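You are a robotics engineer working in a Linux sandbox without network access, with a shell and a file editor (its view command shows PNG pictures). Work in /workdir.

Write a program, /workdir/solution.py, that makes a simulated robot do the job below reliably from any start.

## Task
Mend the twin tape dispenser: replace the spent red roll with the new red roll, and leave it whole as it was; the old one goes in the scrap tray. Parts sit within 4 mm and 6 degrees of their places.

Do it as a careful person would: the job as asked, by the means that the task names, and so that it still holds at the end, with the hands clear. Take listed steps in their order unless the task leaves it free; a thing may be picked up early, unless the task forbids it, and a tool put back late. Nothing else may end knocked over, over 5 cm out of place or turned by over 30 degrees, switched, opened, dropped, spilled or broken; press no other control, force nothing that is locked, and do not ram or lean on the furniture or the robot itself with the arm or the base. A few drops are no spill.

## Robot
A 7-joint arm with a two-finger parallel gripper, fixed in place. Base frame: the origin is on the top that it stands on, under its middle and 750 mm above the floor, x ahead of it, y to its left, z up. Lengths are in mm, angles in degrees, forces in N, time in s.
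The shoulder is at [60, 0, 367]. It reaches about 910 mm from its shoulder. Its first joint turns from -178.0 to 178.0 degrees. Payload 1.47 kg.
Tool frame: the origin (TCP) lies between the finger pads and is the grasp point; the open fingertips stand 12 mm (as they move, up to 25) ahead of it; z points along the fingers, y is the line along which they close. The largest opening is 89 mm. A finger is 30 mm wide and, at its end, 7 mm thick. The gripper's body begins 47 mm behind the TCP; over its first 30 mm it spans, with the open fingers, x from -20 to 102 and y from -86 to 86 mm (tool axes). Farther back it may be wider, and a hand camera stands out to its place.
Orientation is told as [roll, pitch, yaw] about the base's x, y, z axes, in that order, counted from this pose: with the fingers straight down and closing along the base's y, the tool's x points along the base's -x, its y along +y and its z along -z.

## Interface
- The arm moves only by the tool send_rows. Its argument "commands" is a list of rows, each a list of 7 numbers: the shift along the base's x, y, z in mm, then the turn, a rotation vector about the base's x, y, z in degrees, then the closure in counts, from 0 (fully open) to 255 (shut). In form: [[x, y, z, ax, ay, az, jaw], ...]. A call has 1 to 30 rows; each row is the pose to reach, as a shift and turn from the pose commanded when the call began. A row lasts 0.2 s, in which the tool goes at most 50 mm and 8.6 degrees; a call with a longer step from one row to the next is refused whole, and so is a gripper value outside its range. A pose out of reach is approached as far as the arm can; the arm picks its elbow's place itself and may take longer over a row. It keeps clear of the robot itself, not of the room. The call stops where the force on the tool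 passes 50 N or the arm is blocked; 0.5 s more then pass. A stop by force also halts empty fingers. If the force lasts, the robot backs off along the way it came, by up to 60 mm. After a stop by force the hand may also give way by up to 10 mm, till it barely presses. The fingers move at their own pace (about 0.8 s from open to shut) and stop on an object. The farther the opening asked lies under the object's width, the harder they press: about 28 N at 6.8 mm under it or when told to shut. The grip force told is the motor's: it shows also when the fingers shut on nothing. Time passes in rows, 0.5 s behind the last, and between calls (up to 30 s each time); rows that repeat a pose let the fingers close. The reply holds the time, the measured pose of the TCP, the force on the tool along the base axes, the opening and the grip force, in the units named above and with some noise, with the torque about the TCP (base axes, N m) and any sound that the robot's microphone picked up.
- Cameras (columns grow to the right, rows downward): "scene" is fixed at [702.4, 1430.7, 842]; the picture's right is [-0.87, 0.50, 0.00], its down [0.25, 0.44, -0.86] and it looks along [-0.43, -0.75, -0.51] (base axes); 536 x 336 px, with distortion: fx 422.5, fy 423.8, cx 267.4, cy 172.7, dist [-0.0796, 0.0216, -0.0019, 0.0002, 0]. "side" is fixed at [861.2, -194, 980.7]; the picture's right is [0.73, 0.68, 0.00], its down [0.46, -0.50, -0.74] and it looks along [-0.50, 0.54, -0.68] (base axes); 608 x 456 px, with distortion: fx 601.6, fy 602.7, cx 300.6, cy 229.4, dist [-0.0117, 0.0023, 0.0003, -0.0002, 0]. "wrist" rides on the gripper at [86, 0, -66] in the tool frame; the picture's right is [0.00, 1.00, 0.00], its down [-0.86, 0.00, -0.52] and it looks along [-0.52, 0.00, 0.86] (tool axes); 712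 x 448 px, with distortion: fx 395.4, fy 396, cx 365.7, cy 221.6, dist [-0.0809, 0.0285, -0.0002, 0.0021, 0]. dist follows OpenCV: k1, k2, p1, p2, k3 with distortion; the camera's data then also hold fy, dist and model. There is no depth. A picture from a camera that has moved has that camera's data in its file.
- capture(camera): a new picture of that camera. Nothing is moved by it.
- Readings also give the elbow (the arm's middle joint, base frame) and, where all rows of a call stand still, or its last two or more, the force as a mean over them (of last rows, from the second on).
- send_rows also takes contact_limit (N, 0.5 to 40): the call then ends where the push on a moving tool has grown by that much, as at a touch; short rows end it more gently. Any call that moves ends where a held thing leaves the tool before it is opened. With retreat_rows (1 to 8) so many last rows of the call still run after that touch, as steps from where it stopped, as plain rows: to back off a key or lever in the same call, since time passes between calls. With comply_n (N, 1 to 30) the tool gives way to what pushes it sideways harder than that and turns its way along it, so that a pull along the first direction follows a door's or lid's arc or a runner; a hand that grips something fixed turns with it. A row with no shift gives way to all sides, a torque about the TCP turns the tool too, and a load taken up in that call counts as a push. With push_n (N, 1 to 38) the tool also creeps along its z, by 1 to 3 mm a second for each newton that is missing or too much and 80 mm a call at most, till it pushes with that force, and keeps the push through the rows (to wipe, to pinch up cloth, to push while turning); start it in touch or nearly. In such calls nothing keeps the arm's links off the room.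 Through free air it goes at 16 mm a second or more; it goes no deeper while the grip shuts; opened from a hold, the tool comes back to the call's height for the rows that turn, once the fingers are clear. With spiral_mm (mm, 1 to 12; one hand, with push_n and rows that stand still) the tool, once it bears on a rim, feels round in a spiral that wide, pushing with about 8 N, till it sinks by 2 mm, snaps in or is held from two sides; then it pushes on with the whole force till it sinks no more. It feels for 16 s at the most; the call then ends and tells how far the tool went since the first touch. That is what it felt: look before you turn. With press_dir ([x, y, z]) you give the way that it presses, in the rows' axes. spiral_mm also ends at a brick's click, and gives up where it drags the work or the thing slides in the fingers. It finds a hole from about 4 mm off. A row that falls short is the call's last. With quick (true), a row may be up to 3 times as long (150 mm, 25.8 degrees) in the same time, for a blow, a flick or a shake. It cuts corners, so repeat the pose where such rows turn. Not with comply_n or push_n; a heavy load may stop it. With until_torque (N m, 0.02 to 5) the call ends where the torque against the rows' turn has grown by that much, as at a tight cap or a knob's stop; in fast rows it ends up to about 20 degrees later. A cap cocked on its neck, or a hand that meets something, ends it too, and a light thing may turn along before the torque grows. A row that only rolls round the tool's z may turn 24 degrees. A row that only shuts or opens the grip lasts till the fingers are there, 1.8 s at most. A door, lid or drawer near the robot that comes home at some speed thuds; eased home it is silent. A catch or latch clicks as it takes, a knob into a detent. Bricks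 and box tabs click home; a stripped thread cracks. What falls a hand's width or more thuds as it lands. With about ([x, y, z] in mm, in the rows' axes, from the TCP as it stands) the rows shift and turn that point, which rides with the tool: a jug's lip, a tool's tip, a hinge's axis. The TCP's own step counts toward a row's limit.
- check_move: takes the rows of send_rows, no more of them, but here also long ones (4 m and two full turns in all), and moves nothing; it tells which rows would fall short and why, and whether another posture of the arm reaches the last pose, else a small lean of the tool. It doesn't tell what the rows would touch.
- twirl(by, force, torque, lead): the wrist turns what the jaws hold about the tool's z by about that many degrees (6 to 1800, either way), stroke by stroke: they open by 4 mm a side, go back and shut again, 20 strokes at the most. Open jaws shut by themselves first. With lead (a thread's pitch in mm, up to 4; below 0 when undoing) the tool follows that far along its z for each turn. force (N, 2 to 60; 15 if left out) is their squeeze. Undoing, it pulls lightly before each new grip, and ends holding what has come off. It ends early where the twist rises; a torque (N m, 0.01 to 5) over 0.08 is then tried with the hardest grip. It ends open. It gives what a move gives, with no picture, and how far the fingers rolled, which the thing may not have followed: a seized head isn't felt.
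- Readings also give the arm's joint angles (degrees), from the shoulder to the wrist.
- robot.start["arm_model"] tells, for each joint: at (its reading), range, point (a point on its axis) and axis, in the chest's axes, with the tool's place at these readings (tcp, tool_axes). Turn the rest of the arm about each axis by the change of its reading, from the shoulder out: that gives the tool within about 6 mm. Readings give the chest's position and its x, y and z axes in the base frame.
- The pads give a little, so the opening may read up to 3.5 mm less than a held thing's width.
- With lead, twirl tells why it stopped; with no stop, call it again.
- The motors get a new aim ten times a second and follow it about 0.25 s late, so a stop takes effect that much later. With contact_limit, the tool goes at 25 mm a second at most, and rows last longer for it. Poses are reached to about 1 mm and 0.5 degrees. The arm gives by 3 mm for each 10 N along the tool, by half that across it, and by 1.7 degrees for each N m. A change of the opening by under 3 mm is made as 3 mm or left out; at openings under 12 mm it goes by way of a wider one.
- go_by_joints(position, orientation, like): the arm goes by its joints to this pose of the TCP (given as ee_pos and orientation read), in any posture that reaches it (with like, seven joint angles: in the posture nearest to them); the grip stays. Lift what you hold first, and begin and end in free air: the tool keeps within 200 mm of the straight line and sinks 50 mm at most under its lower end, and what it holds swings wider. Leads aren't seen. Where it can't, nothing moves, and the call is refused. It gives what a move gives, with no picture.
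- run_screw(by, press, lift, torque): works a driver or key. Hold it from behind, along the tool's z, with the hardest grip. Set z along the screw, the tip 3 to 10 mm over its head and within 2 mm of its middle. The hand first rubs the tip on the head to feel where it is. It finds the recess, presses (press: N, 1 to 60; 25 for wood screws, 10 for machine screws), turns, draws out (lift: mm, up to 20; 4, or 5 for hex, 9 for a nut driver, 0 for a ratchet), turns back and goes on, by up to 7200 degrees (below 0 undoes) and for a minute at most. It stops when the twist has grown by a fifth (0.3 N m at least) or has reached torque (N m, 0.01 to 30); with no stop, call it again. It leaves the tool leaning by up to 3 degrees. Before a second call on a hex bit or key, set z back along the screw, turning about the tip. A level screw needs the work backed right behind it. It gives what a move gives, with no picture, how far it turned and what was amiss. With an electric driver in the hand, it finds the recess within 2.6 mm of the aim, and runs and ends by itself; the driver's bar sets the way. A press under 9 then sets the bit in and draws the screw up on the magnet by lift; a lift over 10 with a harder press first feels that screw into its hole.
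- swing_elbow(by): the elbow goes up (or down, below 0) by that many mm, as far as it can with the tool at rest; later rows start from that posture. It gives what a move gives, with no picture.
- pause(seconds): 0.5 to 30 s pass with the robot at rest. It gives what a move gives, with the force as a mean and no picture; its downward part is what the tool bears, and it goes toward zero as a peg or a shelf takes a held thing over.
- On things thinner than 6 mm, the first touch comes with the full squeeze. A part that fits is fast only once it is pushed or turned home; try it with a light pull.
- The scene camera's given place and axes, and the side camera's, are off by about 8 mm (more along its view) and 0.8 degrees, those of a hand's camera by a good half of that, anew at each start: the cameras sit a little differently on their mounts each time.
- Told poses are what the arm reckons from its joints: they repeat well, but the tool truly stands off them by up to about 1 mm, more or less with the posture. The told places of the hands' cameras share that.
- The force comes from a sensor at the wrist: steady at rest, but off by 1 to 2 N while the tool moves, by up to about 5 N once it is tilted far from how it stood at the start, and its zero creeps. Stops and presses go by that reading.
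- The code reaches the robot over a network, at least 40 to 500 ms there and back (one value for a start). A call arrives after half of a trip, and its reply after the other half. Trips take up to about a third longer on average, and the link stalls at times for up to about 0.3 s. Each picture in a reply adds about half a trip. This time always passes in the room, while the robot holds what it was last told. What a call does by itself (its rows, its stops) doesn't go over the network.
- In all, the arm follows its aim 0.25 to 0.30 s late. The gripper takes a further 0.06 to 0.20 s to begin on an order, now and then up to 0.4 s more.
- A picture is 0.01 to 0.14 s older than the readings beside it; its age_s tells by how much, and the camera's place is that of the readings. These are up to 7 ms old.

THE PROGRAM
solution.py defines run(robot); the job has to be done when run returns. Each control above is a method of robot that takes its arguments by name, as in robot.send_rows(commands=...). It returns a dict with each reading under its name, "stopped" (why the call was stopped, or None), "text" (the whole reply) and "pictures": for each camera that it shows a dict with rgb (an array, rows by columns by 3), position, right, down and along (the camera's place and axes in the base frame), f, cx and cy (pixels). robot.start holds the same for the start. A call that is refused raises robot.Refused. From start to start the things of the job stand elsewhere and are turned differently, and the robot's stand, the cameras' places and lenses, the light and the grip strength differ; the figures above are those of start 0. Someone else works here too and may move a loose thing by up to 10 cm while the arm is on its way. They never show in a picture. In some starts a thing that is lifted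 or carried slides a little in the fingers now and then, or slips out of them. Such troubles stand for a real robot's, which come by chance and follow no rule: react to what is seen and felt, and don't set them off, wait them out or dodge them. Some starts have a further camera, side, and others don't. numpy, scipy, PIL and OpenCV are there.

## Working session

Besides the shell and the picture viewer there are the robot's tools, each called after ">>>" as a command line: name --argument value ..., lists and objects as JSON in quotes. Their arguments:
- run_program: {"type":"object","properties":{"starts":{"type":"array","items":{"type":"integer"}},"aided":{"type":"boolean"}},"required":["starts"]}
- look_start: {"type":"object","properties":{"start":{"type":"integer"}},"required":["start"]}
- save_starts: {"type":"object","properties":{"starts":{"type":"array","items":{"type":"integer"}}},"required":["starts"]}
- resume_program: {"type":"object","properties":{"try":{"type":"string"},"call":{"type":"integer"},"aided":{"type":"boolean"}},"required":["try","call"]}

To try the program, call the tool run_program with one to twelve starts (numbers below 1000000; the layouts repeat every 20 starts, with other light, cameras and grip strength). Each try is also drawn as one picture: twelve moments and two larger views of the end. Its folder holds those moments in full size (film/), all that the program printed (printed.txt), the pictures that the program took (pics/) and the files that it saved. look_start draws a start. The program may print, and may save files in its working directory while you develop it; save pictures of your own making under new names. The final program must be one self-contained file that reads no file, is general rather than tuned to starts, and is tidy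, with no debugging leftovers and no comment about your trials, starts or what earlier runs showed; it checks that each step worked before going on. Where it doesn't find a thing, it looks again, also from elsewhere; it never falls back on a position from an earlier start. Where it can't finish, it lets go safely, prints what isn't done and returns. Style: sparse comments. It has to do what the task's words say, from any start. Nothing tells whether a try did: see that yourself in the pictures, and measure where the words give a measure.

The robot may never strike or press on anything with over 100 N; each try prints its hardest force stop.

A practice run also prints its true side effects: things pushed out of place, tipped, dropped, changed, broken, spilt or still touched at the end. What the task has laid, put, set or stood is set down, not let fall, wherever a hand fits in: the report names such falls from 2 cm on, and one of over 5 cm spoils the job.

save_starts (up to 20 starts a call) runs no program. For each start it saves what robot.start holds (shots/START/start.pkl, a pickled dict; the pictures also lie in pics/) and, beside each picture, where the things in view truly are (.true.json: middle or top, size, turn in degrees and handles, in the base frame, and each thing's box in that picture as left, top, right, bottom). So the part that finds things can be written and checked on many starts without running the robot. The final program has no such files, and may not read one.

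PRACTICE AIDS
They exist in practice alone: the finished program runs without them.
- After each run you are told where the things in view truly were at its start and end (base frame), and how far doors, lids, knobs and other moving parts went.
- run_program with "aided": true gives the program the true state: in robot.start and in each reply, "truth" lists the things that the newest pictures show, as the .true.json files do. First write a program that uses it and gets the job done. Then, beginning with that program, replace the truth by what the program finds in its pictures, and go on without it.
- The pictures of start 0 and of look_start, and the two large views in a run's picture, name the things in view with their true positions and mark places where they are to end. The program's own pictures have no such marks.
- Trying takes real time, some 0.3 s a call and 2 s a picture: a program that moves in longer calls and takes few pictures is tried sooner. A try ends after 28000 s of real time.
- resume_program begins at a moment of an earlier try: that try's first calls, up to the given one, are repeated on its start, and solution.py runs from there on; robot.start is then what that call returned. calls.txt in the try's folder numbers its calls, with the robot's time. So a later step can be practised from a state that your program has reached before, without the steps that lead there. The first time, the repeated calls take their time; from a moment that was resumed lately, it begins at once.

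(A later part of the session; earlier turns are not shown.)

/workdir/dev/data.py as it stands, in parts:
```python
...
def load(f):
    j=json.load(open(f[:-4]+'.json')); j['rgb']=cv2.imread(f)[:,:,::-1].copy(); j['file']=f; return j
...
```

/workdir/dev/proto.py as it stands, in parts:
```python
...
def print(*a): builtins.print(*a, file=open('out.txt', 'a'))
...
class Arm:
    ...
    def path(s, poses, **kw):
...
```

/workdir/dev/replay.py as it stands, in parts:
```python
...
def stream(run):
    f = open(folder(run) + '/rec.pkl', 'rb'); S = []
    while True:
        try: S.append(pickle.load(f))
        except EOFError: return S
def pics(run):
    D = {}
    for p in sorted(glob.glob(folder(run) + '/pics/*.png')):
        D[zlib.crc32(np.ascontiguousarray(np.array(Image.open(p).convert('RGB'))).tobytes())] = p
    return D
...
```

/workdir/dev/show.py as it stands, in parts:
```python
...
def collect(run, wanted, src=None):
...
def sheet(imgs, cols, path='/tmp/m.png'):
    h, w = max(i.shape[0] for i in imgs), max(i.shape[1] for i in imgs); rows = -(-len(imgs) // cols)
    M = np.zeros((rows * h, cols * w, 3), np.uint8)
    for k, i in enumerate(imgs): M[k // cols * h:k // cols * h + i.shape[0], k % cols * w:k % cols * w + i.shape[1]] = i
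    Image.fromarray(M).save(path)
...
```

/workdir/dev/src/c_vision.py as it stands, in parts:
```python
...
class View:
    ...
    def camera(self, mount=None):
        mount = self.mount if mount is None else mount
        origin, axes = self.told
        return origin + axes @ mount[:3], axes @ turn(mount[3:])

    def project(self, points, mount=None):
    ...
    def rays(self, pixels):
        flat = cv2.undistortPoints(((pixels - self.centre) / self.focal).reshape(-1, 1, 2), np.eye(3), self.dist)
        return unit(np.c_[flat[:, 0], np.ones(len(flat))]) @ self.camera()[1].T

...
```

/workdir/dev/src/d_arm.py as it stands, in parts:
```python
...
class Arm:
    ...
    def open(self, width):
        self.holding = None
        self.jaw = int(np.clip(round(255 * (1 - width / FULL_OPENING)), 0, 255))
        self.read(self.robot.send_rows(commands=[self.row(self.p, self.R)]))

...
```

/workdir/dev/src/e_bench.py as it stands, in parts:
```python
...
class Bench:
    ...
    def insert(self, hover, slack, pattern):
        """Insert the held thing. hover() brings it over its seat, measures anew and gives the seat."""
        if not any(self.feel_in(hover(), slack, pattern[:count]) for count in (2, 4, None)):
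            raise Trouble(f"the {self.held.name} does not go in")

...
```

```bash
cd /workdir && cat dev/src/c_vision.py; cat dev/replay.py; cat dev/show.py; cat dev/debug.py; cat dev/flat.py; cat dev/build.sh
```

```text
# ---------------------------------------------------------------- vision

# Hue range and least saturation. Red takes in orange, because the rolls mirror the tray.
HUES = {RED: (-25, 31, 0.38), ORANGE: (13, 36, 0.42), YELLOW: (36, 62, 0.45),
        GREEN: (95, 175, 0.33), BLUE: (210, 250, 0.3)}


def white_of(rgb):
    """The colour of the brightest large surface, which is the desk."""
    pixels = cv2.blur(rgb, (5, 5))[::4, ::4].reshape(-1, 3).astype(float)
    level = pixels.min(axis=1)
    lo, hi = np.percentile(level, [80, 96])
    return np.median(pixels[(level >= lo) & (level <= hi)], axis=0)


class View:
    """A picture with its colour masks, its camera and the parts of the robot that block the view."""

    def __init__(self, picture, white=None, mount=None, blinds=()):
        own = white_of(picture["rgb"])
        white = own if white is None else white * own.min() / white.min()
        self.rgb = cv2.GaussianBlur((picture["rgb"] / white).astype(np.float32), (0, 0), 0.7)
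        hue, saturation, value = cv2.split(cv2.cvtColor(self.rgb, cv2.COLOR_RGB2HSV))
        hue = np.where(hue > 300, hue - 360, hue)
        self.masks = np.zeros((UNKNOWN + 1,) + hue.shape, np.uint8)
        for colour, (lo, hi, least) in HUES.items():
            self.masks[colour] = (hue >= lo) & (hue < hi) & (saturation > least) & (saturation * value > 0.06)
        mirrors_tray = (hue > 30) & (hue < 65) & (value < 0.26)
        self.masks[BLACK] = (value < 0.52) & (saturation * value < 0.085) | mirrors_tray
        self.masks[YELLOW] &= value > 0.22
        self.size = np.array(hue.shape[::-1])
        self.focal = np.array([picture["f"], picture.get("fy", picture["f"])])
        self.centre = np.array([picture["cx"], picture["cy"]])
        self.dist = np.array(picture.get("dist", np.zeros(5)), float)
        self.told = np.array(picture["position"]), np.array([picture[k] for k in ("right", "down", "along")]).T
        self.mount = np.zeros(6) if mount is None else mount
        self.blinds = list(blinds)

    def camera(self, mount=None):
        mount = self.mount if mount is None else mount
        origin, axes = self.told
        return origin + axes @ mount[:3], axes @ turn(mount[3:])

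    def project(self, points, mount=None):
        origin, axes = self.camera(mount)
        q = (np.atleast_2d(points) - origin) @ axes
        x, y = np.clip(q[:, :2] / np.maximum(q[:, 2:], 1e-3), -2, 2).T
        k1, k2, p1, p2, k3 = self.dist
        r = x * x + y * y
        g = 1 + r * (k1 + r * (k2 + r * k3))
        bent = np.c_[x * g + 2 * p1 * x * y + p2 * (r + 2 * x * x), y * g + 2 * p2 * x * y + p1 * (r + 2 * y * y)]
        return np.where(r[:, None] < 2.5, bent * self.focal + self.centre, -1e3)

    def rays(self, pixels):
        flat = cv2.undistortPoints(((pixels - self.centre) / self.focal).reshape(-1, 1, 2), np.eye(3), self.dist)
        return unit(np.c_[flat[:, 0], np.ones(len(flat))]) @ self.camera()[1].T

    def inside(self, pixels, margin=0):
        return ((pixels >= margin) & (pixels <= self.size - 1 - margin)).all(axis=-1)

    def has(self, colour, pixels):
        u, v = np.moveaxis(np.clip(np.rint(pixels), 0, self.size - 1).astype(int), -1, 0)
        return self.masks[colour, v, u].astype(np.float32)

    def contour(self, thing, others):
        """Visible points of a thing where its colour changes, with the colours behind and ahead."""
        origin = self.camera()[0]
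        pieces = [outline(s, (origin - thing.p) @ thing.R) for s in thing.shape if s.sharp]
        local, along = (np.vstack(part) for part in zip(*pieces))
        points = local @ thing.R.T + thing.p
        pixels = self.project(points)
        normal = unit(self.project(points + along @ thing.R.T * 0.2) - pixels) @ [[0, 1], [-1, 0]]
        scene = [thing] + list(others) + self.blinds
        side = {k: cast(scene, origin, self.rays(pixels + normal * k))[1] for k in (-3.5, -0.3, 0.3, 3.5)}
        seen = cast(scene, origin, unit(points - origin))[0] > np.linalg.norm(points - origin, axis=1) - 1
        keep = seen & self.inside(pixels, 6) & (side[-0.3] != side[0.3])
        keep &= (side[-3.5] == side[-0.3]) & (side[3.5] == side[0.3])
        keep &= (side[-0.3] != UNKNOWN) & (side[0.3] != UNKNOWN)
        return local[keep], pixels[keep], normal[keep], side[-0.3][keep], side[0.3][keep]

    def edges(self, thing, others, shift):
        """Match a thing's contour to the picture, after sliding it by up to shift pixels."""
        local, pixels, normal, behind, ahead = self.contour(thing, others)

        def contrast(at):
            n, a, b = normal[:, None], behind[:, None], ahead[:, None]
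            return sum(self.has(a, at - n * k) - self.has(a, at + n * k)
                       + self.has(b, at + n * k) - self.has(b, at - n * k) for k in (1, 2, 3)) / 3

        if len(local) == 0:
            return local, pixels, normal, 0
        if shift:
            offsets = np.mgrid[-shift:shift + 1:2, -shift:shift + 1:2].reshape(2, -1).T
            merit = np.minimum(contrast(pixels[:, None] + offsets), 1).mean(axis=0)
            pixels = pixels + offsets[np.argmax(merit - 0.05 * np.hypot(*offsets.T) / shift)]
        steps = np.arange(-6, 7)
        merit = contrast(pixels[:, None] + normal[:, None] * steps[:, None])
        best = np.argmax(merit - 0.02 * np.abs(steps), axis=1)
        found = merit[np.arange(len(best)), best] > 0.6
        pixels = pixels + normal * steps[best, None]
        steps = np.arange(-3.5, 3.6, 0.5)
        line = (pixels[:, None] + normal[:, None] * steps[:, None]).astype(np.float32)
        profile = cv2.remap(self.rgb, line, None, cv2.INTER_LINEAR, borderMode=cv2.BORDER_REPLICATE)
        slope = np.einsum("nsc,nc->ns", np.diff(profile, axis=1), profile[:, -1] - profile[:, 0])
        slope = np.maximum(slope - 0.3 * slope.max(axis=1, keepdims=True), 0) + 1e-12
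        pixels = pixels + normal * (slope @ (steps[1:] - 0.25) / slope.sum(axis=1))[:, None]
        return local[found], pixels[found], normal[found], len(found)


def fit(thing, views, others, play, shift=0, axes=None, calibrate=False):
    """Fit a thing's edges to pictures; gives the thing and the share of its edges that match.

    play holds how far it may shift along and turn about the axes. With calibrate, the mount that
    the views share is fitted too.
    """
    axes = np.eye(3) if axes is None else axes
    mount = views[0].mount
    scale = np.r_[play, [4, 4, 8, 0.5, 0.5, 0.5] if calibrate else []]
    x = np.r_[np.zeros(6), mount / scale[6:] if calibrate else []]

    def placed(x):
        step = x * scale
        return thing.moved(thing.p + axes @ step[:3], turn(axes @ step[3:6]) @ thing.R)

    def misses(x):
        t, m = placed(x), (x * scale)[6:] if calibrate else None
        return np.concatenate([((view.project(local @ t.R.T + t.p, m) - pixels) * normal).sum(axis=1)
                               for view, (local, pixels, normal, _) in zip(views, matches)])

    for k, softness in enumerate((3, 2, 1, 0.7, 0.7)):
        matches = [view.edges(placed(x), others, shift if k < 2 else 0) for view in views]
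        for _ in range(3):
            weight = 0.35 / np.sqrt(1 + (misses(x) / softness) ** 2) if k or _ else 0.2
            x = least_squares(lambda x: np.r_[misses(x) * weight, x], x, method="lm", max_nfev=60).x
        if calibrate:
            mount[:] = (x * scale)[6:]
    return placed(x), (np.abs(misses(x)) < 1.5).sum() / max(25, sum(m[3] for m in matches))


def coverage(thing, views, others, P, R):
    """For many poses of a thing: how many rays show its colours, and how many should but do not."""
    colours = np.array([s.colour for s in thing.shape] + [PLAIN])
    middle = P.mean(axis=0)
    grid = np.mgrid[-1:1:31j, -1:1:31j].reshape(2, -1).T
    grid = grid[np.hypot(*grid.T) <= 1]
    hits, misses = np.zeros(len(P)), np.zeros(len(P))
    for view in views:
        origin = view.camera()[0]
        sight = unit(middle - origin)
        radius = thing.radius + np.percentile(np.linalg.norm(np.cross(P - middle, sight), axis=1), 90)
        pixels = view.project(middle) + grid * 1.15 * radius * view.focal / np.linalg.norm(middle - origin)
        pixels = pixels[view.inside(pixels)]
        if len(pixels) == 0:
            continue
        rays = view.rays(pixels)
        limit, backdrop = cast(list(others) + view.blinds, origin, rays)
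        o = np.einsum("ni,nij->jn", origin - P, R)[:, :, None].astype(np.float32)
        depth, index = pierce(thing.shape, o, (rays @ R).transpose(2, 0, 1).astype(np.float32))
        for colour in set(colours) - {PLAIN}:
            drawn = (colours[index] == colour) & (depth < limit + 2) & (backdrop != UNKNOWN)
            seen = view.has(colour, pixels) > 0
            alike = (backdrop == colour) | (backdrop == ORANGE) & (colour == RED)
            hits += (drawn & seen & ~alike).sum(axis=1) * radius ** 2
            misses += (drawn & ~seen).sum(axis=1) * radius ** 2
    return hits, misses


def likeness(thing, views, others):
    """The share of a thing's expected area that shows its colours."""
    hits, misses = coverage(thing, views, others, thing.p[None], thing.R[None])
    return hits[0] / max(hits[0] + misses[0], 20 * thing.radius ** 2)


def match(thing, views, others, play, shift=0, axes=None):
    """Fit a thing; gives it and a merit from 0 to 1 that takes in both its edges and its area."""
    found, share = fit(thing, views, others, play, shift, axes)
    return found, share * likeness(found, views, others)


def search(thing, views, others, places, turns, spread):
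    """The pose that covers the thing's colours best, bred from the given places and turns."""
    random = np.random.default_rng(0)
    P, R = np.repeat(places, len(turns), axis=0), np.tile(turns, (len(places), 1, 1))
    for scale in np.geomspace(1, 0.12, 8):
        hits, misses = coverage(thing, views, others, P, R)
        best = np.argsort(misses - hits)[:10]
        noise = random.normal(size=(200, 6)) * spread * scale
        noise[::20] = 0
        P = np.repeat(P[best], 200 // len(best), axis=0) + noise[:, :3]
        R = turn(noise[:, 3:]) @ np.repeat(R[best], 200 // len(best), axis=0)
    return thing.moved(P[0], R[0])


def patches(thing, view, others):
    """Rays to the patches of a thing's colour that nothing known accounts for."""
    colour = thing.shape[0].colour
    mask = view.masks[colour] > (view.masks[ORANGE] if colour == RED else 0)
    pixels = np.argwhere(mask[::2, ::2])[:, ::-1] * 2.0
    if len(pixels) == 0:
        return []
    origin = view.camera()[0]
    known = cast(list(others) + view.blinds, origin, view.rays(pixels))[1]
    loose = np.zeros(mask[::2, ::2].shape, np.uint8)
    loose[mask[::2, ::2]] = (known != colour) & (known != UNKNOWN)
    loose = cv2.morphologyEx(loose, cv2.MORPH_OPEN, np.ones((2, 2), np.uint8))
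    _, _, stats, middles = cv2.connectedComponentsWithStats(loose)
    found = []
    for area, ray in zip(stats[1:, cv2.CC_STAT_AREA], view.rays(middles * 2)[1:]):
        if ray[2] < -0.3:
            reach = (origin[2] - 20) / -ray[2]
            if 0.15 < area * (2 * reach / view.focal[0] / thing.radius) ** 2 < 6:
                found.append(ray)
    return found


def survey(views):
    """Rough place and yaw of the dispenser, from its blue body and the yellow tray beside it."""
    grid = np.mgrid[-300:900:10, -800:900:10].transpose(1, 2, 0)

    def spots(colour, z, width):
        best = np.zeros(grid.shape[:2], np.float32)
        for view in views:
            pixels = view.project(np.insert(grid, 2, z, axis=2).reshape(-1, 3)).reshape(grid.shape)
            mask = view.has(colour, pixels) * view.inside(pixels)
            near, far = (cv2.blur(mask, (k * width, k * width)) for k in (1, 3))
            best = np.maximum(best, cv2.GaussianBlur(near - 1.5 * far, (0, 0), 1.5))
        return best

    blue, yellow = spots(BLUE, 40, 15), spots(YELLOW, 24, 11)
    best = 0.0, None, None
    for yaw in range(0, 360, 3):
        step = np.rint(turn(UP * yaw) @ TRAY_PLACE / 10).astype(int)
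        pair = blue * np.roll(yellow, -step[:2], axis=(0, 1))
        i, j = np.unravel_index(pair.argmax(), pair.shape)
        if pair[i, j] > best[0]:
            best = pair[i, j], np.r_[grid[i, j], 0.0], yaw
    return best


"""replay: R = play('027_start106', upto=None, src=None) -> globals dict of the program; stops at call `upto` or where calls diverge."""
import pickle, zlib, glob, os, sys, numpy as np, io, contextlib
from PIL import Image
class Stop(BaseException): pass
class Refused(Exception): pass
def folder(run):
    for base in ('dev/data', 'runs'):
        g = sorted(glob.glob('/workdir/%s/%s*' % (base, run)))
        if g: return g[0]
def stream(run):
    f = open(folder(run) + '/rec.pkl', 'rb'); S = []
    while True:
        try: S.append(pickle.load(f))
        except EOFError: return S
def pics(run):
    D = {}
    for p in sorted(glob.glob(folder(run) + '/pics/*.png')):
        D[zlib.crc32(np.ascontiguousarray(np.array(Image.open(p).convert('RGB'))).tobytes())] = p
    return D
class Robot:
    Refused = Refused
    def __init__(s, run, upto=None, strict=True):
        s.S, s.D, s.i, s.upto, s.strict = stream(run), pics(run), 0, upto, strict
        s.start = s.fill(s.S[0][2])
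    def fill(s, d):
        d = dict(d); d['pictures'] = {c: {**p, 'rgb': np.array(Image.open(s.D[p['crc']]).convert('RGB')), 'file': s.D[p['crc']]} for c, p in d['pictures'].items()}
        return d
    def __getattr__(s, name):
        def call(**kw):
            s.i += 1
            if s.i >= len(s.S) or s.upto is not None and s.i > s.upto: raise Stop('end %d' % s.i)
            n, k, d = s.S[s.i]
            if n != name: raise Stop('diverged at %d: %s vs recorded %s' % (s.i, name, n))
            if isinstance(d, str): raise Refused(d)
            return s.fill(d)
        return call
def play(run, upto=None, src=None, verbose=False, patch=None):
    G = {'REPLAY': True, 'VERBOSE': verbose, '__name__': 'sol', 'REPLAY_DIR': folder(run)}
    src = src or folder(run) + '/solution.py'
    exec(compile(open(src).read(), src, 'exec'), G)
    if patch: patch(G)
    try:
        with contextlib.redirect_stdout(sys.stdout if verbose else io.StringIO()): G['run'](Robot(run, upto))
    except Stop as e:
        G['STOP'] = e; print('stop:', e)
        tb = e.__traceback__; G['FRAMES'] = F = {}
        while tb: F[tb.tb_frame.f_code.co_name] = tb.tb_frame.f_locals; tb = tb.tb_next
    return G
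def calls(run, a, b):
    for i, (n, k, d) in enumerate(stream(run)):
        if a <= i <= b:
            if isinstance(d, str): print(i, n, 'REFUSED', d[:200]); continue
            c = k.get('commands'); arg = '%d rows -> %s %s' % (len(c), np.round(c[-1], 1), {x: y for x, y in k.items() if x != 'commands'}) if c else {x: (np.round(y).tolist() if isinstance(y, list) else y) for x, y in k.items()}
            print(i, n, arg, '|', d.get('time_s'), d.get('ee_pos'), d.get('ft_force'), d.get('grip_width'), (d.get('stopped') or '')[:60], [l[:200] for l in d['text'].split('\n') if l.startswith(('heard', 'out of'))] or '')
if __name__ == '__main__':
    np.set_printoptions(precision=1, suppress=True, linewidth=200)
    calls(sys.argv[1], int(sys.argv[2]), int(sys.argv[3]))
"""show.py run calls... : montage of captures with the model's contours drawn (state at that call)"""
import sys, cv2; sys.path.insert(0, '/workdir/dev')
from replay import *
def overlay(G, view, things, scale=1.0, gamma=0.8, rgb=None):
    img = np.clip(view.rgb, 0, 1.0) ** gamma * 255; img = cv2.resize(img.astype(np.uint8), None, fx=scale, fy=scale, interpolation=cv2.INTER_CUBIC)
    for t in things:
        if t.p is None: continue
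        try: px = view.contour(t, [o for o in things if o is not t and o.p is not None])[1]
        except Exception as e: continue
        for u, v in (px + 0.5) * scale - 0.5: cv2.circle(img, (int(round(u)), int(round(v))), 0 if scale < 1.5 else 1, (0, 255, 255), -1)
    return img
def collect(run, wanted, src=None):
    out = {}
    def patch(G):
        look = G['Bench'].look
        def f(s):
            v = look(s)
            if s.robot.n in wanted: out[s.robot.n] = (v, [t.moved(t.p) for t in s.others()])
            return v
        G['Bench'].look = f
    G = play(run, max(wanted) , src, patch=patch)
    return G, out
def sheet(imgs, cols, path='/tmp/m.png'):
    h, w = max(i.shape[0] for i in imgs), max(i.shape[1] for i in imgs); rows = -(-len(imgs) // cols)
    M = np.zeros((rows * h, cols * w, 3), np.uint8)
    for k, i in enumerate(imgs): M[k // cols * h:k // cols * h + i.shape[0], k % cols * w:k % cols * w + i.shape[1]] = i
    Image.fromarray(M).save(path)
if __name__ == '__main__':
    run, cols, scale = sys.argv[1], int(sys.argv[2]), float(sys.argv[3]); wanted = [int(a) for a in sys.argv[4:]]
    G, out = collect(run, wanted); imgs = []
    for n in wanted:
        if n in out:
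            i = overlay(G, *out[n], scale); cv2.putText(i, str(n), (5, 20), 0, 0.6, (255, 0, 255), 2); imgs.append(i)
        else: print('no capture at', n)
    sheet(imgs, cols)


# ==== dev wrapper
import pickle as _pk, time as _time, zlib as _zl, traceback as _tb
_OUT = open('out.txt', 'w') if not globals().get('REPLAY') else None
def log(*a):
    if _OUT: print(*a, file=_OUT, flush=True)
    elif globals().get('VERBOSE'): print(*a)
np.set_printoptions(precision=1, suppress=True, linewidth=200)
_C = 'free_spool fit_spool seat_roll scrap_spent_roll refit_hood'
_H = 'park_clip free_spool fit_spool seat_roll refit_clip scrap_spent_roll'
FAULTS = {164: (3, 20, (0, 0, 30), _C), 165: (3, 20, (-10, 25, 0), _C), 166: (3, 20, (10, -25, 0), _C), 167: (3, 20, (25, 10, 0), _C), 168: (2, 40, (12, 0, 0), _C),
          169: (1, 40, None, _H), 170: (2, 20, None, _H), 171: (3, 20, (35, 0, 0), _C), 172: (2, 40, None, _C), 173: (3, 20, (0, -35, 0), _C)}
_N = 'free_spool fit_spool seat_roll scrap_spent_roll'
SHIFTS = {174: (85, -15, 0)}
FAULTS.update({k: (99, 0, None, _H) for k in SHIFTS})
class _Rec:
    def __init__(s, robot):
        s.r = robot; s.start = robot.start; s.Refused = robot.Refused; s.n = 0; s.t = 0; s.truth = {}; s.takes = 0; s.true_at = []
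        import os, re; where = globals().get('REPLAY_DIR') or os.getcwd(); m = re.search(r'start(\d+)', where); log('cwd', where)
        s.number = int(m.group(1)) if m else None
        s.fault = FAULTS.get(int(m.group(1))) if m else None
        s.shifts = SHIFTS.get(int(m.group(1))) if m else None
        s.skip = s.fault[3].split() if s.fault and len(s.fault) > 3 else []
        s.f = open('rec.pkl', 'wb') if _OUT else None; s.keep('start', {}, robot.start)
    def keep(s, name, kw, r):
        if s.f:
            d = dict(r); d['pictures'] = {c: {**{k: v for k, v in p.items() if k != 'rgb'}, 'crc': _zl.crc32(np.ascontiguousarray(p['rgb']).tobytes())} for c, p in (r.get('pictures') or {}).items()} if name in ('start', 'capture') else {}
            _pk.dump((name, kw, d), s.f); s.f.flush()
        s.t = r.get('time_s', s.t)
        if name in ('start', 'capture'):
            T = {}
            for t in r.get('truth') or []:
                if 'centre' in t: T.setdefault(t['name'], []).append(t)
            s.truth = T
        ex = [l[:130] for l in r['text'].split('\n') if l.startswith(('heard', 'out of', 'stopped')) and 'changed by as much' not in l]
        if ex: log('      ', s.n, s.t, ex, r.get('ft_force'))
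    def __getattr__(s, name):
        def call(**kw):
            s.n += 1
            try: r = getattr(s.r, name)(**kw)
            except s.Refused as e:
                if s.f: _pk.dump((name, kw, str(e)), s.f)
                raise
            s.keep(name, kw, r)
            if name == 'send_rows' and s.fault and JOB.held and s.takes == s.fault[0] and r['ee_pos'][2] - s.take_z > s.fault[1]:
                spin = s.fault[2] if len(s.fault) > 2 else None
                s.fault = None; log('!! INJECTED DROP', s.n, JOB.held.name, r['ee_pos'][2] - s.take_z)
                if spin: s.send_rows(commands=[[0, 0, 0, *map(float, JOB.dispenser.R @ spin * k / 6), 255] for k in range(1, 7)])
                s.send_rows(commands=[[0] * 6 + [int(255 * (1 - (r['grip_width'] + 5) / FULL_OPENING))]])
                r = s.send_rows(commands=[[0] * 6 + [255]])
            return r
        return call
_NAMES = {'dispenser': ('twin tape dispenser', 37), 'hood': ('dust hood', -27.3), 'clip': ('spool clip', 0), 'spent roll': ('spent red roll', 0), 'new roll': ('red roll', 0), 'spool': ('ribbed spool', 0), 'tray': ('scrap tray', 24)}
def _err(job, t):
    if t is None or t.p is None: return ''
    n, dz = _NAMES[t.name]; c = t.at(0, 0, dz); T = job.robot.truth.get(n)
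    s = '%s at %s rise %.0f' % (t.name, (t.p - job.dispenser.p) @ job.dispenser.R, elevation(t.axis))
    if T:
        k = min(T, key=lambda k: np.linalg.norm(c - k['centre'])); s += ' err %s tilt %s' % ((c - k['centre']) @ job.dispenser.R, k['tilt'])
    return s
def _wrap(cls, name, after):
    f = getattr(cls, name)
    def g(s, *a, **k):
        r = f(s, *a, **k); m = after(s, r, *a)
        if m: log('  ', s.robot.n, s.robot.t, name, m)
        return r
    g.__name__ = name; setattr(cls, name, g)
_wrap(Bench, 'spot', lambda s, r, t, v: '%s %.2f/%d %s' % (bool(r), r, len(v), _err(s, t)))
_wrap(Bench, 'check_dispenser', lambda s, r, v: '%s %s %s' % (r, _err(s, s.dispenser)[-35:], _Q[-1:]))
_wrap(Bench, 'calibrate', lambda s, r: '%s %s %s' % (s.mount, _err(s, s.dispenser), _Q[-1:]))
_wrap(Bench, 'measure_tray', lambda s, r: '%s %s' % (_err(s, s.tray), _Q[-1:]))
_wrap(Bench, 'check_hold', lambda s, r, *a: (s.others(), '%s %s %s' % (s.in_hand.p, _err(s, s.held), _Q[-3:]))[1])
_wrap(Bench, 'choose', lambda s, r, t, g: 'az %.0f lean %.0f then %s' % (wrap(bearing(r.R[:, 1]) + 90 - s.yaw), elevation(r.R[:, 0]), None if r.then is None else np.array(r.then) if np.ndim(r.then) < 2 else (round(wrap(bearing(r.then[:, 1]) + 90 - s.yaw)), round(elevation(r.then[:, 0])), r.width)) if r else 'False')
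_wrap(Bench, 'drag_clear', lambda s, r, t: 'False')
_wrap(Job, 'find_spool', lambda s, r: 'spot True %s %s' % (_err(s, s.spool), _Q[-2:]))
_wrap(Bench, 'take', lambda s, r, t, g: '%s %s w %s %s' % (s.in_hand.p, _err(s, t), s.arm.width, _Q[-1:]))
_wrap(Arm, 'feel', lambda s, r, p, *a: '%s short %s f %s' % (r, s.pos - p, s.force) if r else '')
_wrap(Arm, 'press', lambda s, r, *a: (JOB.others(), '%s %s' % (r, _err(JOB, JOB.held).split(' err')[0]))[1])
_wrap(Arm, 'shut_on', lambda s, r, w: r and (setattr(s.robot, 'takes', s.robot.takes + 1), setattr(s.robot, 'take_z', s.pos[2])) and '')
_park = Job.park
def _park2(s, spots, R, play):
    t = s.held; _park(s, spots, R, play)
    if s.robot.shifts and t is s.hood and not s.robot.true_at:
        s.robot.true_at = [(t, t.p, t.R)]; R = s.aim(0, 30); p = t.at(0, 0, 7.6) - R @ [-15, 0, 25]; d = s.frame.R @ s.robot.shifts
        s.arm.open(0); s.travel(p + UP * 25, R); s.arm.feel(p - UP * 5); s.arm.shift(-UP); s.arm.shift(d, step=2); s.arm.shift(UP * 30); t.p = t.p + d
        s.look(); log('!! SHIFTED', _err(s, t))
Job.park = _park2
_travel = Bench.travel
def _travel2(s, p, R, *a):
    _route = s.route; seen = []
    s.route = lambda *a: (r := _route(*a), r and seen.append((round(r[0][2]), round(r[1][2]))))[0]
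    try: _travel(s, p, R, *a)
    finally: s.__dict__.pop('route', None)
    if s.held and not a: log('   carry', s.held.name, seen, round(p[2]))
Bench.travel = _travel2
_stand = Job.put_in_tray
def _stand2(s, *a):
    if s.robot.number == 248 and s.held is s.new: s.arm.lift(90); log('!! lifted', s.arm.pos, s.arm.joints)
    return _stand(s, *a)
Job.put_in_tray = _stand2
_choose = Bench.choose
Bench.choose = lambda s, t, g: _choose(s, t, [k for k in g if s.robot.number != 248 or t.shape is NEW_ROLL or t is not s.new or elevation(k.R[:, 0]) < 50 or abs(wrap(bearing(k.R[:, 1]) + 90 - s.yaw) - 50) < 9])
_Q = []; _fit = fit
def fit(*a, **k):
    r = _fit(*a, **k); _Q.append(round(float(r[1]), 2)); return r
_attempt = attempt
def attempt(job, step):
    global JOB; JOB = job
    if step.__name__ in job.robot.skip: return None
    for t, p, R in getattr(job.robot, 'true_at', []) if job.robot.shifts else []:
        if step.__name__ == 'refit_' + t.name: t.p, t.R = p, R
    log(step.__name__.upper(), job.robot.n, job.robot.t)
    def logged():
        try: step()
        except (Trouble, job.robot.Refused) as e:
            log('!! TROUBLE', job.robot.n, job.robot.t, e, [f.name for f in _tb.extract_tb(e.__traceback__) if f.name not in ('g', 'logged')]); raise
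    logged.__name__ = step.__name__
    return _attempt(job, logged)
_run = run
def run(robot):
    t0 = _time.process_time(); _run(_Rec(robot)); log('cpu', _time.process_time() - t0)
import sys; sys.path.insert(0,'/workdir/dev')
from replay import *
np.set_printoptions(precision=1, suppress=True, linewidth=220)
def patch(G):
    B=G['Bench']; old=B.spot; om=G['match']; L=[]
    def match(t,v,o,prior,*a,**k):
        r=om(t,v,o,prior,*a,**k); L.append((tuple(prior),r)); return r
    G['match']=match
    def spot(s,thing,views):
        L.clear(); r=old(s,thing,views)
        rest=[x for x in L if x[0][2]==0.02]
        if r and rest and len(views)>1:
            free=max((x for x in L if x[0][2]!=0.02),key=lambda x:x[1][1])[1]
            sq=free[0].squared(); tilt=np.linalg.norm(G['turn_vector'](sq.R@free[0].R.T))
            e=G['_err'](s,thing)
            print(RUN,s.robot.n,'n',len(views),'free %.2f tilt %4.1f bottom %5.1f'%(r,tilt,free[0].bottom),'ratios',['%.2f'%(x[1][1]/r) for x in rest],e,file=sys.stderr,flush=True)
        return r
    B.spot=spot
for RUN in sys.argv[1:]:
    play(RUN,patch=patch)
#!/bin/bash
# build.sh [final]
cd /workdir; cat dev/src/*.py > solution.py
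[ "$1" = final ] || cat dev/debug.py >> solution.py
python3 -m py_compile solution.py && rm -rf __pycache__; wc -l solution.py
```

```bash
cd /workdir && ls runs | tail -15; ls runs/049_start281* runs/049_start281*/pics | head -80; cat runs/049_start281*/out.txt | tail -40
```

```text
048_start259
048_start264
048_start267
049_start280
049_start281
049_start282
049_start283
049_start284
049_start285
049_start286
049_start287
049_start288
049_start289
049_start290
049_start295
runs/049_start281:
calls.txt
film.png
out.txt
printed.txt
rec.pkl
solution.py
   131 206.9 choose False
   131 206.9 drag_clear False
!! TROUBLE 131 206.9 there is no room to take the new roll ['fit_spool', 'lay_new_roll', 'take']
   135 211.6 spot True 0.99/2 new roll at [-136.1   55.7   19.5] rise -90 err [ 0.7 -0.  -0.5] tilt 0
   135 211.6 choose False
   135 211.6 choose False
   135 211.6 drag_clear False
!! TROUBLE 135 211.6 there is no room to take the new roll ['fit_spool', 'lay_new_roll', 'take']
   139 216.2 spot True 0.99/2 new roll at [-136.3   55.7   19.5] rise -90 err [ 0.5 -0.1 -0.5] tilt 0
   139 216.2 choose False
   139 216.2 choose False
   139 216.2 drag_clear False
!! TROUBLE 139 216.2 there is no room to take the new roll ['fit_spool', 'lay_new_roll', 'take']
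   143 220.8 spot True 0.98/2 new roll at [-136.2   55.7   19.5] rise -90 err [ 0.6 -0.  -0.5] tilt 0
   143 220.8 choose False
   143 220.8 choose False
   143 220.8 drag_clear False
!! TROUBLE 143 220.8 there is no room to take the new roll ['fit_spool', 'lay_new_roll', 'take']
   147 225.5 spot True 0.99/2 new roll at [-136.3   55.8   19.5] rise -90 err [ 0.5  0.  -0.5] tilt 0
   147 225.5 choose False
   147 225.5 choose False
   147 225.5 drag_clear False
!! TROUBLE 147 225.5 there is no room to take the new roll ['fit_spool', 'lay_new_roll', 'take']
   151 230.2 spot True 0.98/2 new roll at [-136.3   55.8   19.5] rise -90 err [ 0.5  0.1 -0.5] tilt 0
   151 230.2 choose False
   151 230.2 choose False
   151 230.2 drag_clear False
!! TROUBLE 151 230.2 there is no room to take the new roll ['fit_spool', 'lay_new_roll', 'take']
   155 234.9 spot True 0.99/2 new roll at [-136.3   55.8   19.5] rise -90 err [ 0.5  0.1 -0.5] tilt 0
   155 234.9 choose False
   155 234.9 choose False
   155 234.9 drag_clear False
!! TROUBLE 155 234.9 there is no room to take the new roll ['fit_spool', 'lay_new_roll', 'take']
   159 239.5 spot True 0.98/2 new roll at [-136.2   55.7   19.5] rise -90 err [ 0.6 -0.  -0.5] tilt 0
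   159 239.5 choose False
   159 239.5 choose False
   159 239.5 drag_clear False
!! TROUBLE 159 239.5 there is no room to take the new roll ['fit_spool', 'lay_new_roll', 'take']
RECOVER 159 239.5
cpu 22.061261114ls: cannot access 'runs/049_start281*/pics': No such file or directory
```

```bash
cd /workdir && python3 -c "
from PIL import Image
import numpy as np
fs=['dev/data/037_start141/pics/%s_wrist.png'%n for n in ('027','029','031','138')]
ims=[np.array(Image.open(f).convert('RGB')) for f in fs]
M=np.vstack([np.hstack(ims[:2]),np.hstack(ims[2:])])
Image.fromarray(M).save('/tmp/m.png')
"; ls shots | head -30; ls shots/1 shots/1/pics; ls dev/data/037_start141/pics | head
```

```text
0
1
10
11
12
13
14
15
16
17
18
19
2
3
4
5
6
7
8
9
shots/1:
pics
start.pkl

shots/1/pics:
000_scene.json
000_scene.png
000_scene.true.json
000_side.json
000_side.png
000_side.true.json
000_wrist.json
000_wrist.png
000_wrist.true.json
000_scene.json
000_scene.png
000_side.json
000_side.png
000_wrist.json
000_wrist.png
002_scene.json
002_scene.png
003_wrist.json
003_wrist.png
```

View /workdir/runs/049_start281/film.png

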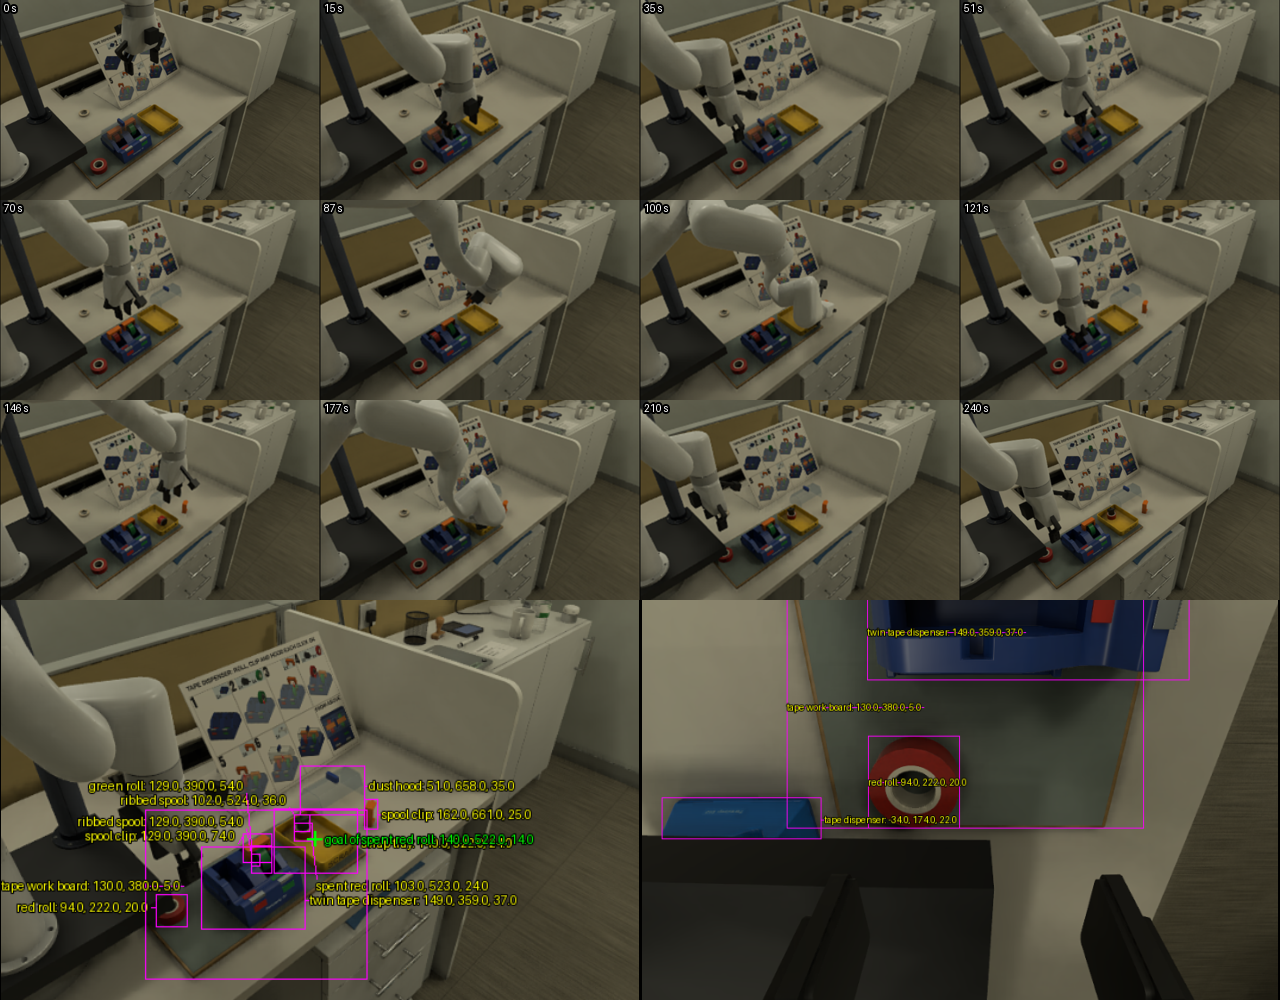

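View /tmp/m.png

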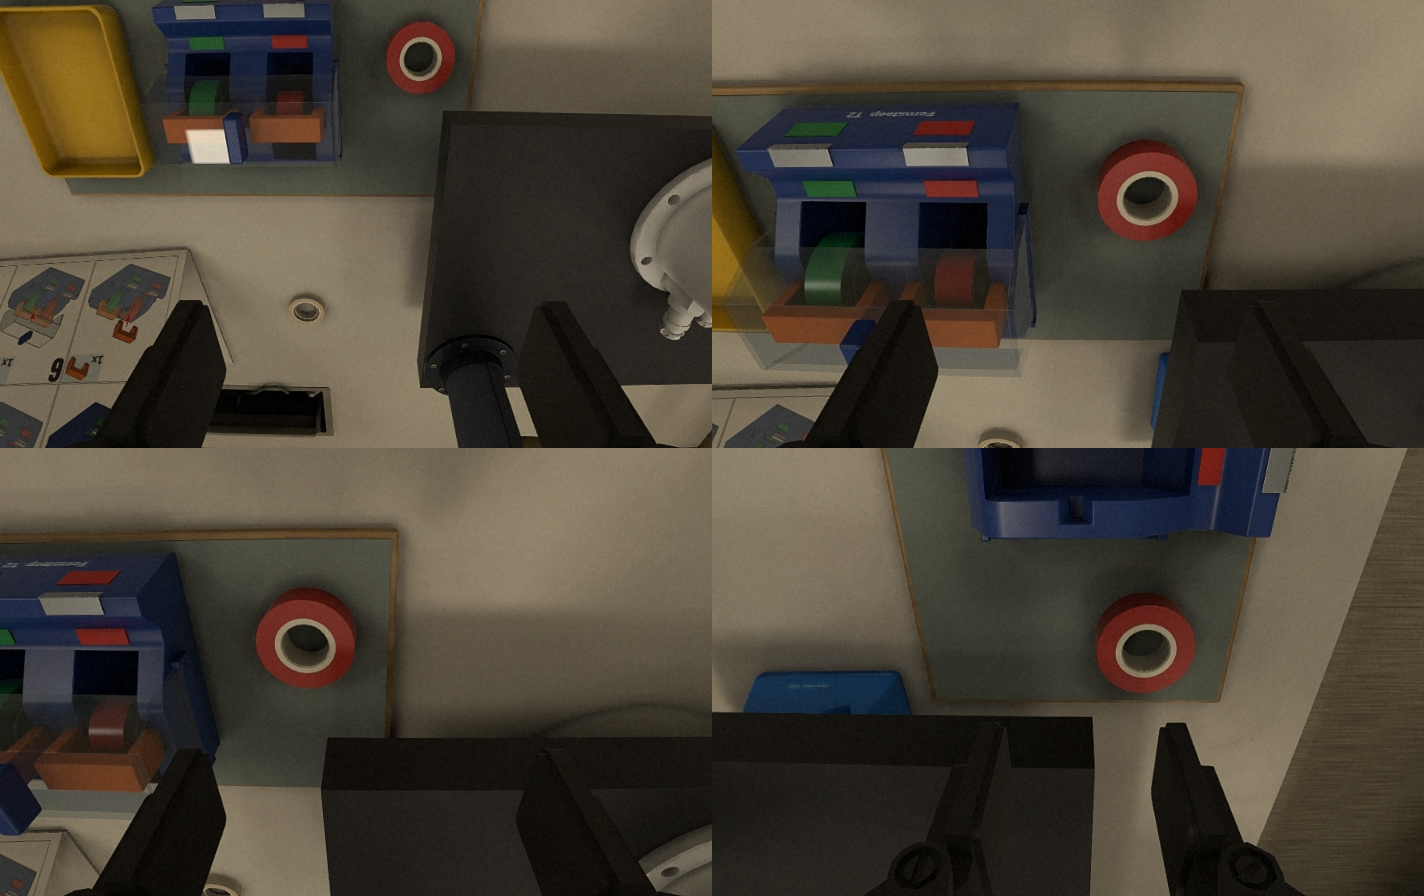

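```bash
cd /workdir && cat > /tmp/tri.py <<'E'
import json, numpy as np, cv2
def ray(n,u,v,run='037_start141'):
    j=json.load(open('dev/data/%s/pics/%s_wrist.json'%(run,n)))
    K=np.array([[j['f'],0,j['cx']],[0,j.get('fy',j['f']),j['cy']],[0,0,1]])
    x,y=cv2.undistortPoints(np.array([[[u,v]]],float),K,np.array(j['dist']))[0,0]
    d=x*np.array(j['right'])+y*np.array(j['down'])+np.array(j['along'])
    return np.array(j['position']),d/np.linalg.norm(d)
def tri(L):
    A=0;b=0
    for o,d in L:
        P=np.eye(3)-np.outer(d,d);A=A+P;b=b+P@o
    p=np.linalg.solve(A,b); return p.round(1),[round(float(np.linalg.norm(np.cross(p-o,d))),1) for o,d in L]
print(tri([ray('027',443,112),ray('029',470,291),ray('031',328,290),ray('138',380,269)]))
print(tri([ray('027',451,125),ray('029',485,341),ray('031',322,341),ray('138',382,322)]))
for uv in ((470,365),(428,362),(419,387),(512,365)):
    o,d=ray('027',*uv); print(uv,o+d*(85-o[2])/d[2])
E
python3 /tmp/tri.py
python3 - <<'E'
import pickle
for s in range(20):
    d=pickle.load(open('/workdir/shots/%d/start.pkl'%s,'rb')); print(s,d['chest position'],d['chest axes'][0])
E
```

```text
(array([137.1, 213.7,  67.5]), [2.6, 0.1, 0.7, 2.5])
(array([137.4, 213.7, 100.3]), [2.4, 1.0, 0.9, 2.0])
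(470, 365) [-122.76951074  162.01060675   85.        ]
(428, 362) [-117.45667895  206.25813921   85.        ]
(419, 387) [-158.81354539  212.52979858   85.        ]
(512, 365) [-123.70183759  117.59869551   85.        ]
40:049 (280-290,295 aided): 11/12; 281 FAIL new roll nudged to base (94,222) next to robot stand: no room
0 [0.1, -0.0, 367.0] [1.0, 0.0004, 0.0]
1 [-0.1, 0.1, 367.0] [1.0, 0.0004, 0.0]
2 [0.0, 0.1, 366.8] [1.0, 0.0, 0.0]
3 [0.0, 0.0, 366.9] [1.0, 0.0, 0.0]
4 [0.0, -0.0, 367.1] [1.0, 0.0, 0.0]
5 [-0.1, 0.1, 367.0] [1.0, 0.0004, 0.0]
6 [-0.0, 0.2, 367.0] [1.0, 0.0, 0.0]
7 [-0.1, -0.0, 367.0] [1.0, 0.0004, 0.0]
8 [0.2, -0.1, 367.1] [1.0, 0.0, 0.0]
9 [-0.0, 0.0, 367.1] [1.0, 0.0004, 0.0]
10 [-0.0, 0.0, 367.0] [1.0, 0.0004, 0.0]
11 [0.0, 0.1, 367.0] [1.0, 0.0004, 0.0]
12 [-0.2, 0.1, 367.1] [1.0, 0.0004, 0.0]
13 [0.1, -0.1, 367.0] [1.0, 0.0004, 0.0]
14 [-0.0, 0.1, 367.0] [1.0, 0.0004, 0.0]
15 [-0.0, 0.1, 367.0] [1.0, 0.0004, 0.0]
16 [-0.0, -0.1, 367.0] [1.0, 0.0004, 0.0]
17 [-0.1, -0.0, 367.1] [1.0, 0.0004, 0.0]
18 [0.1, -0.2, 366.8] [1.0, 0.0004, 0.0]
19 [0.1, -0.1, 367.0] [1.0, 0.0004, 0.0]
```

```bash
cd /workdir && cat > dev/plate.py <<'E'
import sys, cv2; sys.path.insert(0,'/workdir/dev')
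from show import *
def draw(run, calls, box):
    G, out = collect(run, calls); imgs=[]
    for n in calls:
        if n not in out: continue
        v=out[n][0]
        img=(np.clip(v.rgb,0,1)**0.5*255).astype(np.uint8).copy()
        lo,hi=np.array(box,float)
        for i in range(3):
            for c in ((0,0),(0,1),(1,0),(1,1)):
                a=np.where(np.insert(c,i,0),hi,lo); b=a.copy(); b[i]=hi[i]
                for u,w in v.project(np.linspace(a,b,int(np.linalg.norm(a-b)/3))):
                    if 0<=u<712 and 0<=w<448: cv2.circle(img,(int(round(u)),int(round(w))),0,(0,255,255),-1)
        cv2.putText(img,'%s %d'%(run,n),(5,20),0,0.6,(255,0,255),2); imgs.append(img)
    return out, imgs
def tri(L):
    A=0;b=0
    for o,d in L:
        P=np.eye(3)-np.outer(d,d);A=A+P;b=b+P@o
    p=np.linalg.solve(A,b); return p.round(1),[round(float(np.linalg.norm(np.cross(p-o,d))),1) for o,d in L]
E
python3 - <<'E'
import sys; sys.path.insert(0,'/workdir/dev')
from plate import *
run='037_start141'
S=stream(run); D=pics(run)
m={os.path.basename(D[d['pictures']['wrist']['crc']])[:3]:i for i,(n,k,d) in enumerate(S) if n=='capture' and 'wrist' in d['pictures']}
calls=[m[k] for k in ('027','029','031','138')]; print(calls)
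out,imgs=draw(run,calls,((-130,-175,55),(135,210,87)))
def ray(n,u,v): V=out[m[n]][0]; return V.camera()[0], V.rays(np.array([[u,v]],float))[0]
print(tri([ray('027',443,112),ray('029',470,291),ray('031',328,290),ray('138',380,269)]))
print(tri([ray('027',451,125),ray('029',485,341),ray('031',322,341),ray('138',382,322)]))
sheet(imgs,2)
E
```

```text
[22, 24, 26, 113]
stop: end 114
(array([136.7, 215.2,  68.9]), [1.7, 0.5, 0.4, 1.0])
(array([137.1, 215.2, 102.1]), [1.4, 0.9, 0.5, 1.2])
```

View /tmp/m.png

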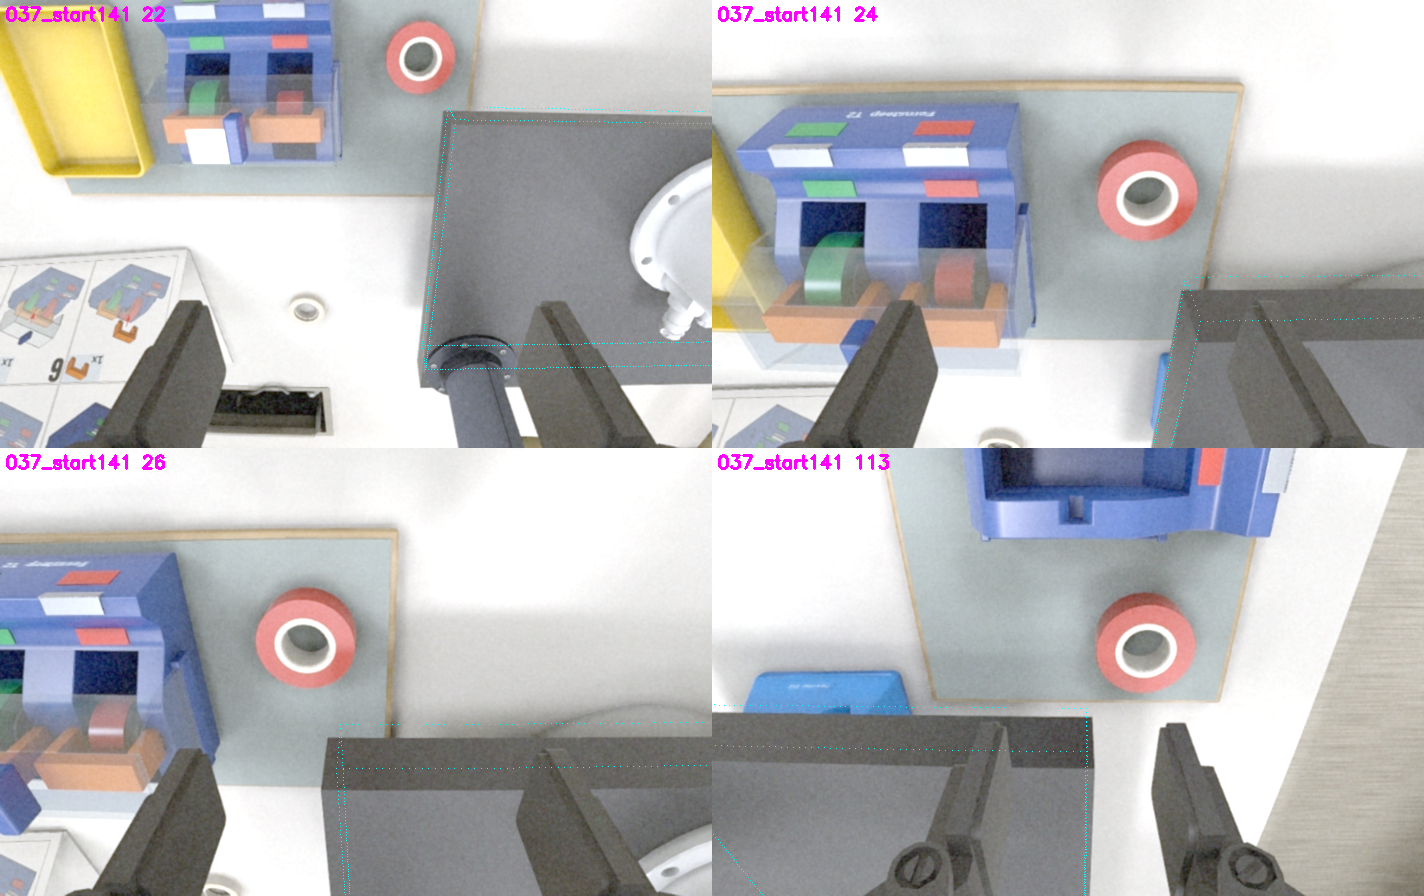

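```bash
cd /workdir && python3 - <<'E'
import sys; sys.path.insert(0,'/workdir/dev')
from plate import *
box=((-137,-215,69),(137,215,102))
imgs=[]
for run in ['037_start142','039_start159','039_start156','039_start163','043_start208','037_start145','037_start147','048_start250','045_start228']:
    S=stream(run)
    # choose the capture with best view of the plate
    best=None
    pts=np.array([(x,y,85) for x in (-137,0,137) for y in (-215,-100,0,100,215) if x==137 or abs(y)==215])
    for i,(n,k,d) in enumerate(S[:60]):
        if n=='capture' and 'wrist' in d['pictures'] and i>19:
            p=d['pictures']['wrist']; q=(pts-p['position'])@np.array([p['right'],p['down'],p['along']]).T
            u=q[:,:2]/q[:,2:]*p['f']; c=((np.abs(u)<[340,210]).all(1)&(q[:,2]>0)).sum()
            if best is None or c>best[0]: best=(c,i)
    print(run,best)
    if best[0]: imgs+=draw(run,[best[1]],box)[1]
sheet(imgs[:6],2)
E
```

```text
037_start142 (np.int64(7), 52)
stop: end 53
039_start159 (np.int64(8), 53)
stop: end 54
039_start156 (np.int64(4), 22)
stop: end 23
039_start163 (np.int64(6), 52)
stop: end 53
043_start208 (np.int64(9), 51)
stop: end 52
037_start145 (np.int64(8), 57)
stop: end 58
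037_start147 (np.int64(8), 56)
stop: end 57
048_start250 (np.int64(8), 54)
stop: end 55
045_start228 (np.int64(9), 51)
stop: end 52
```

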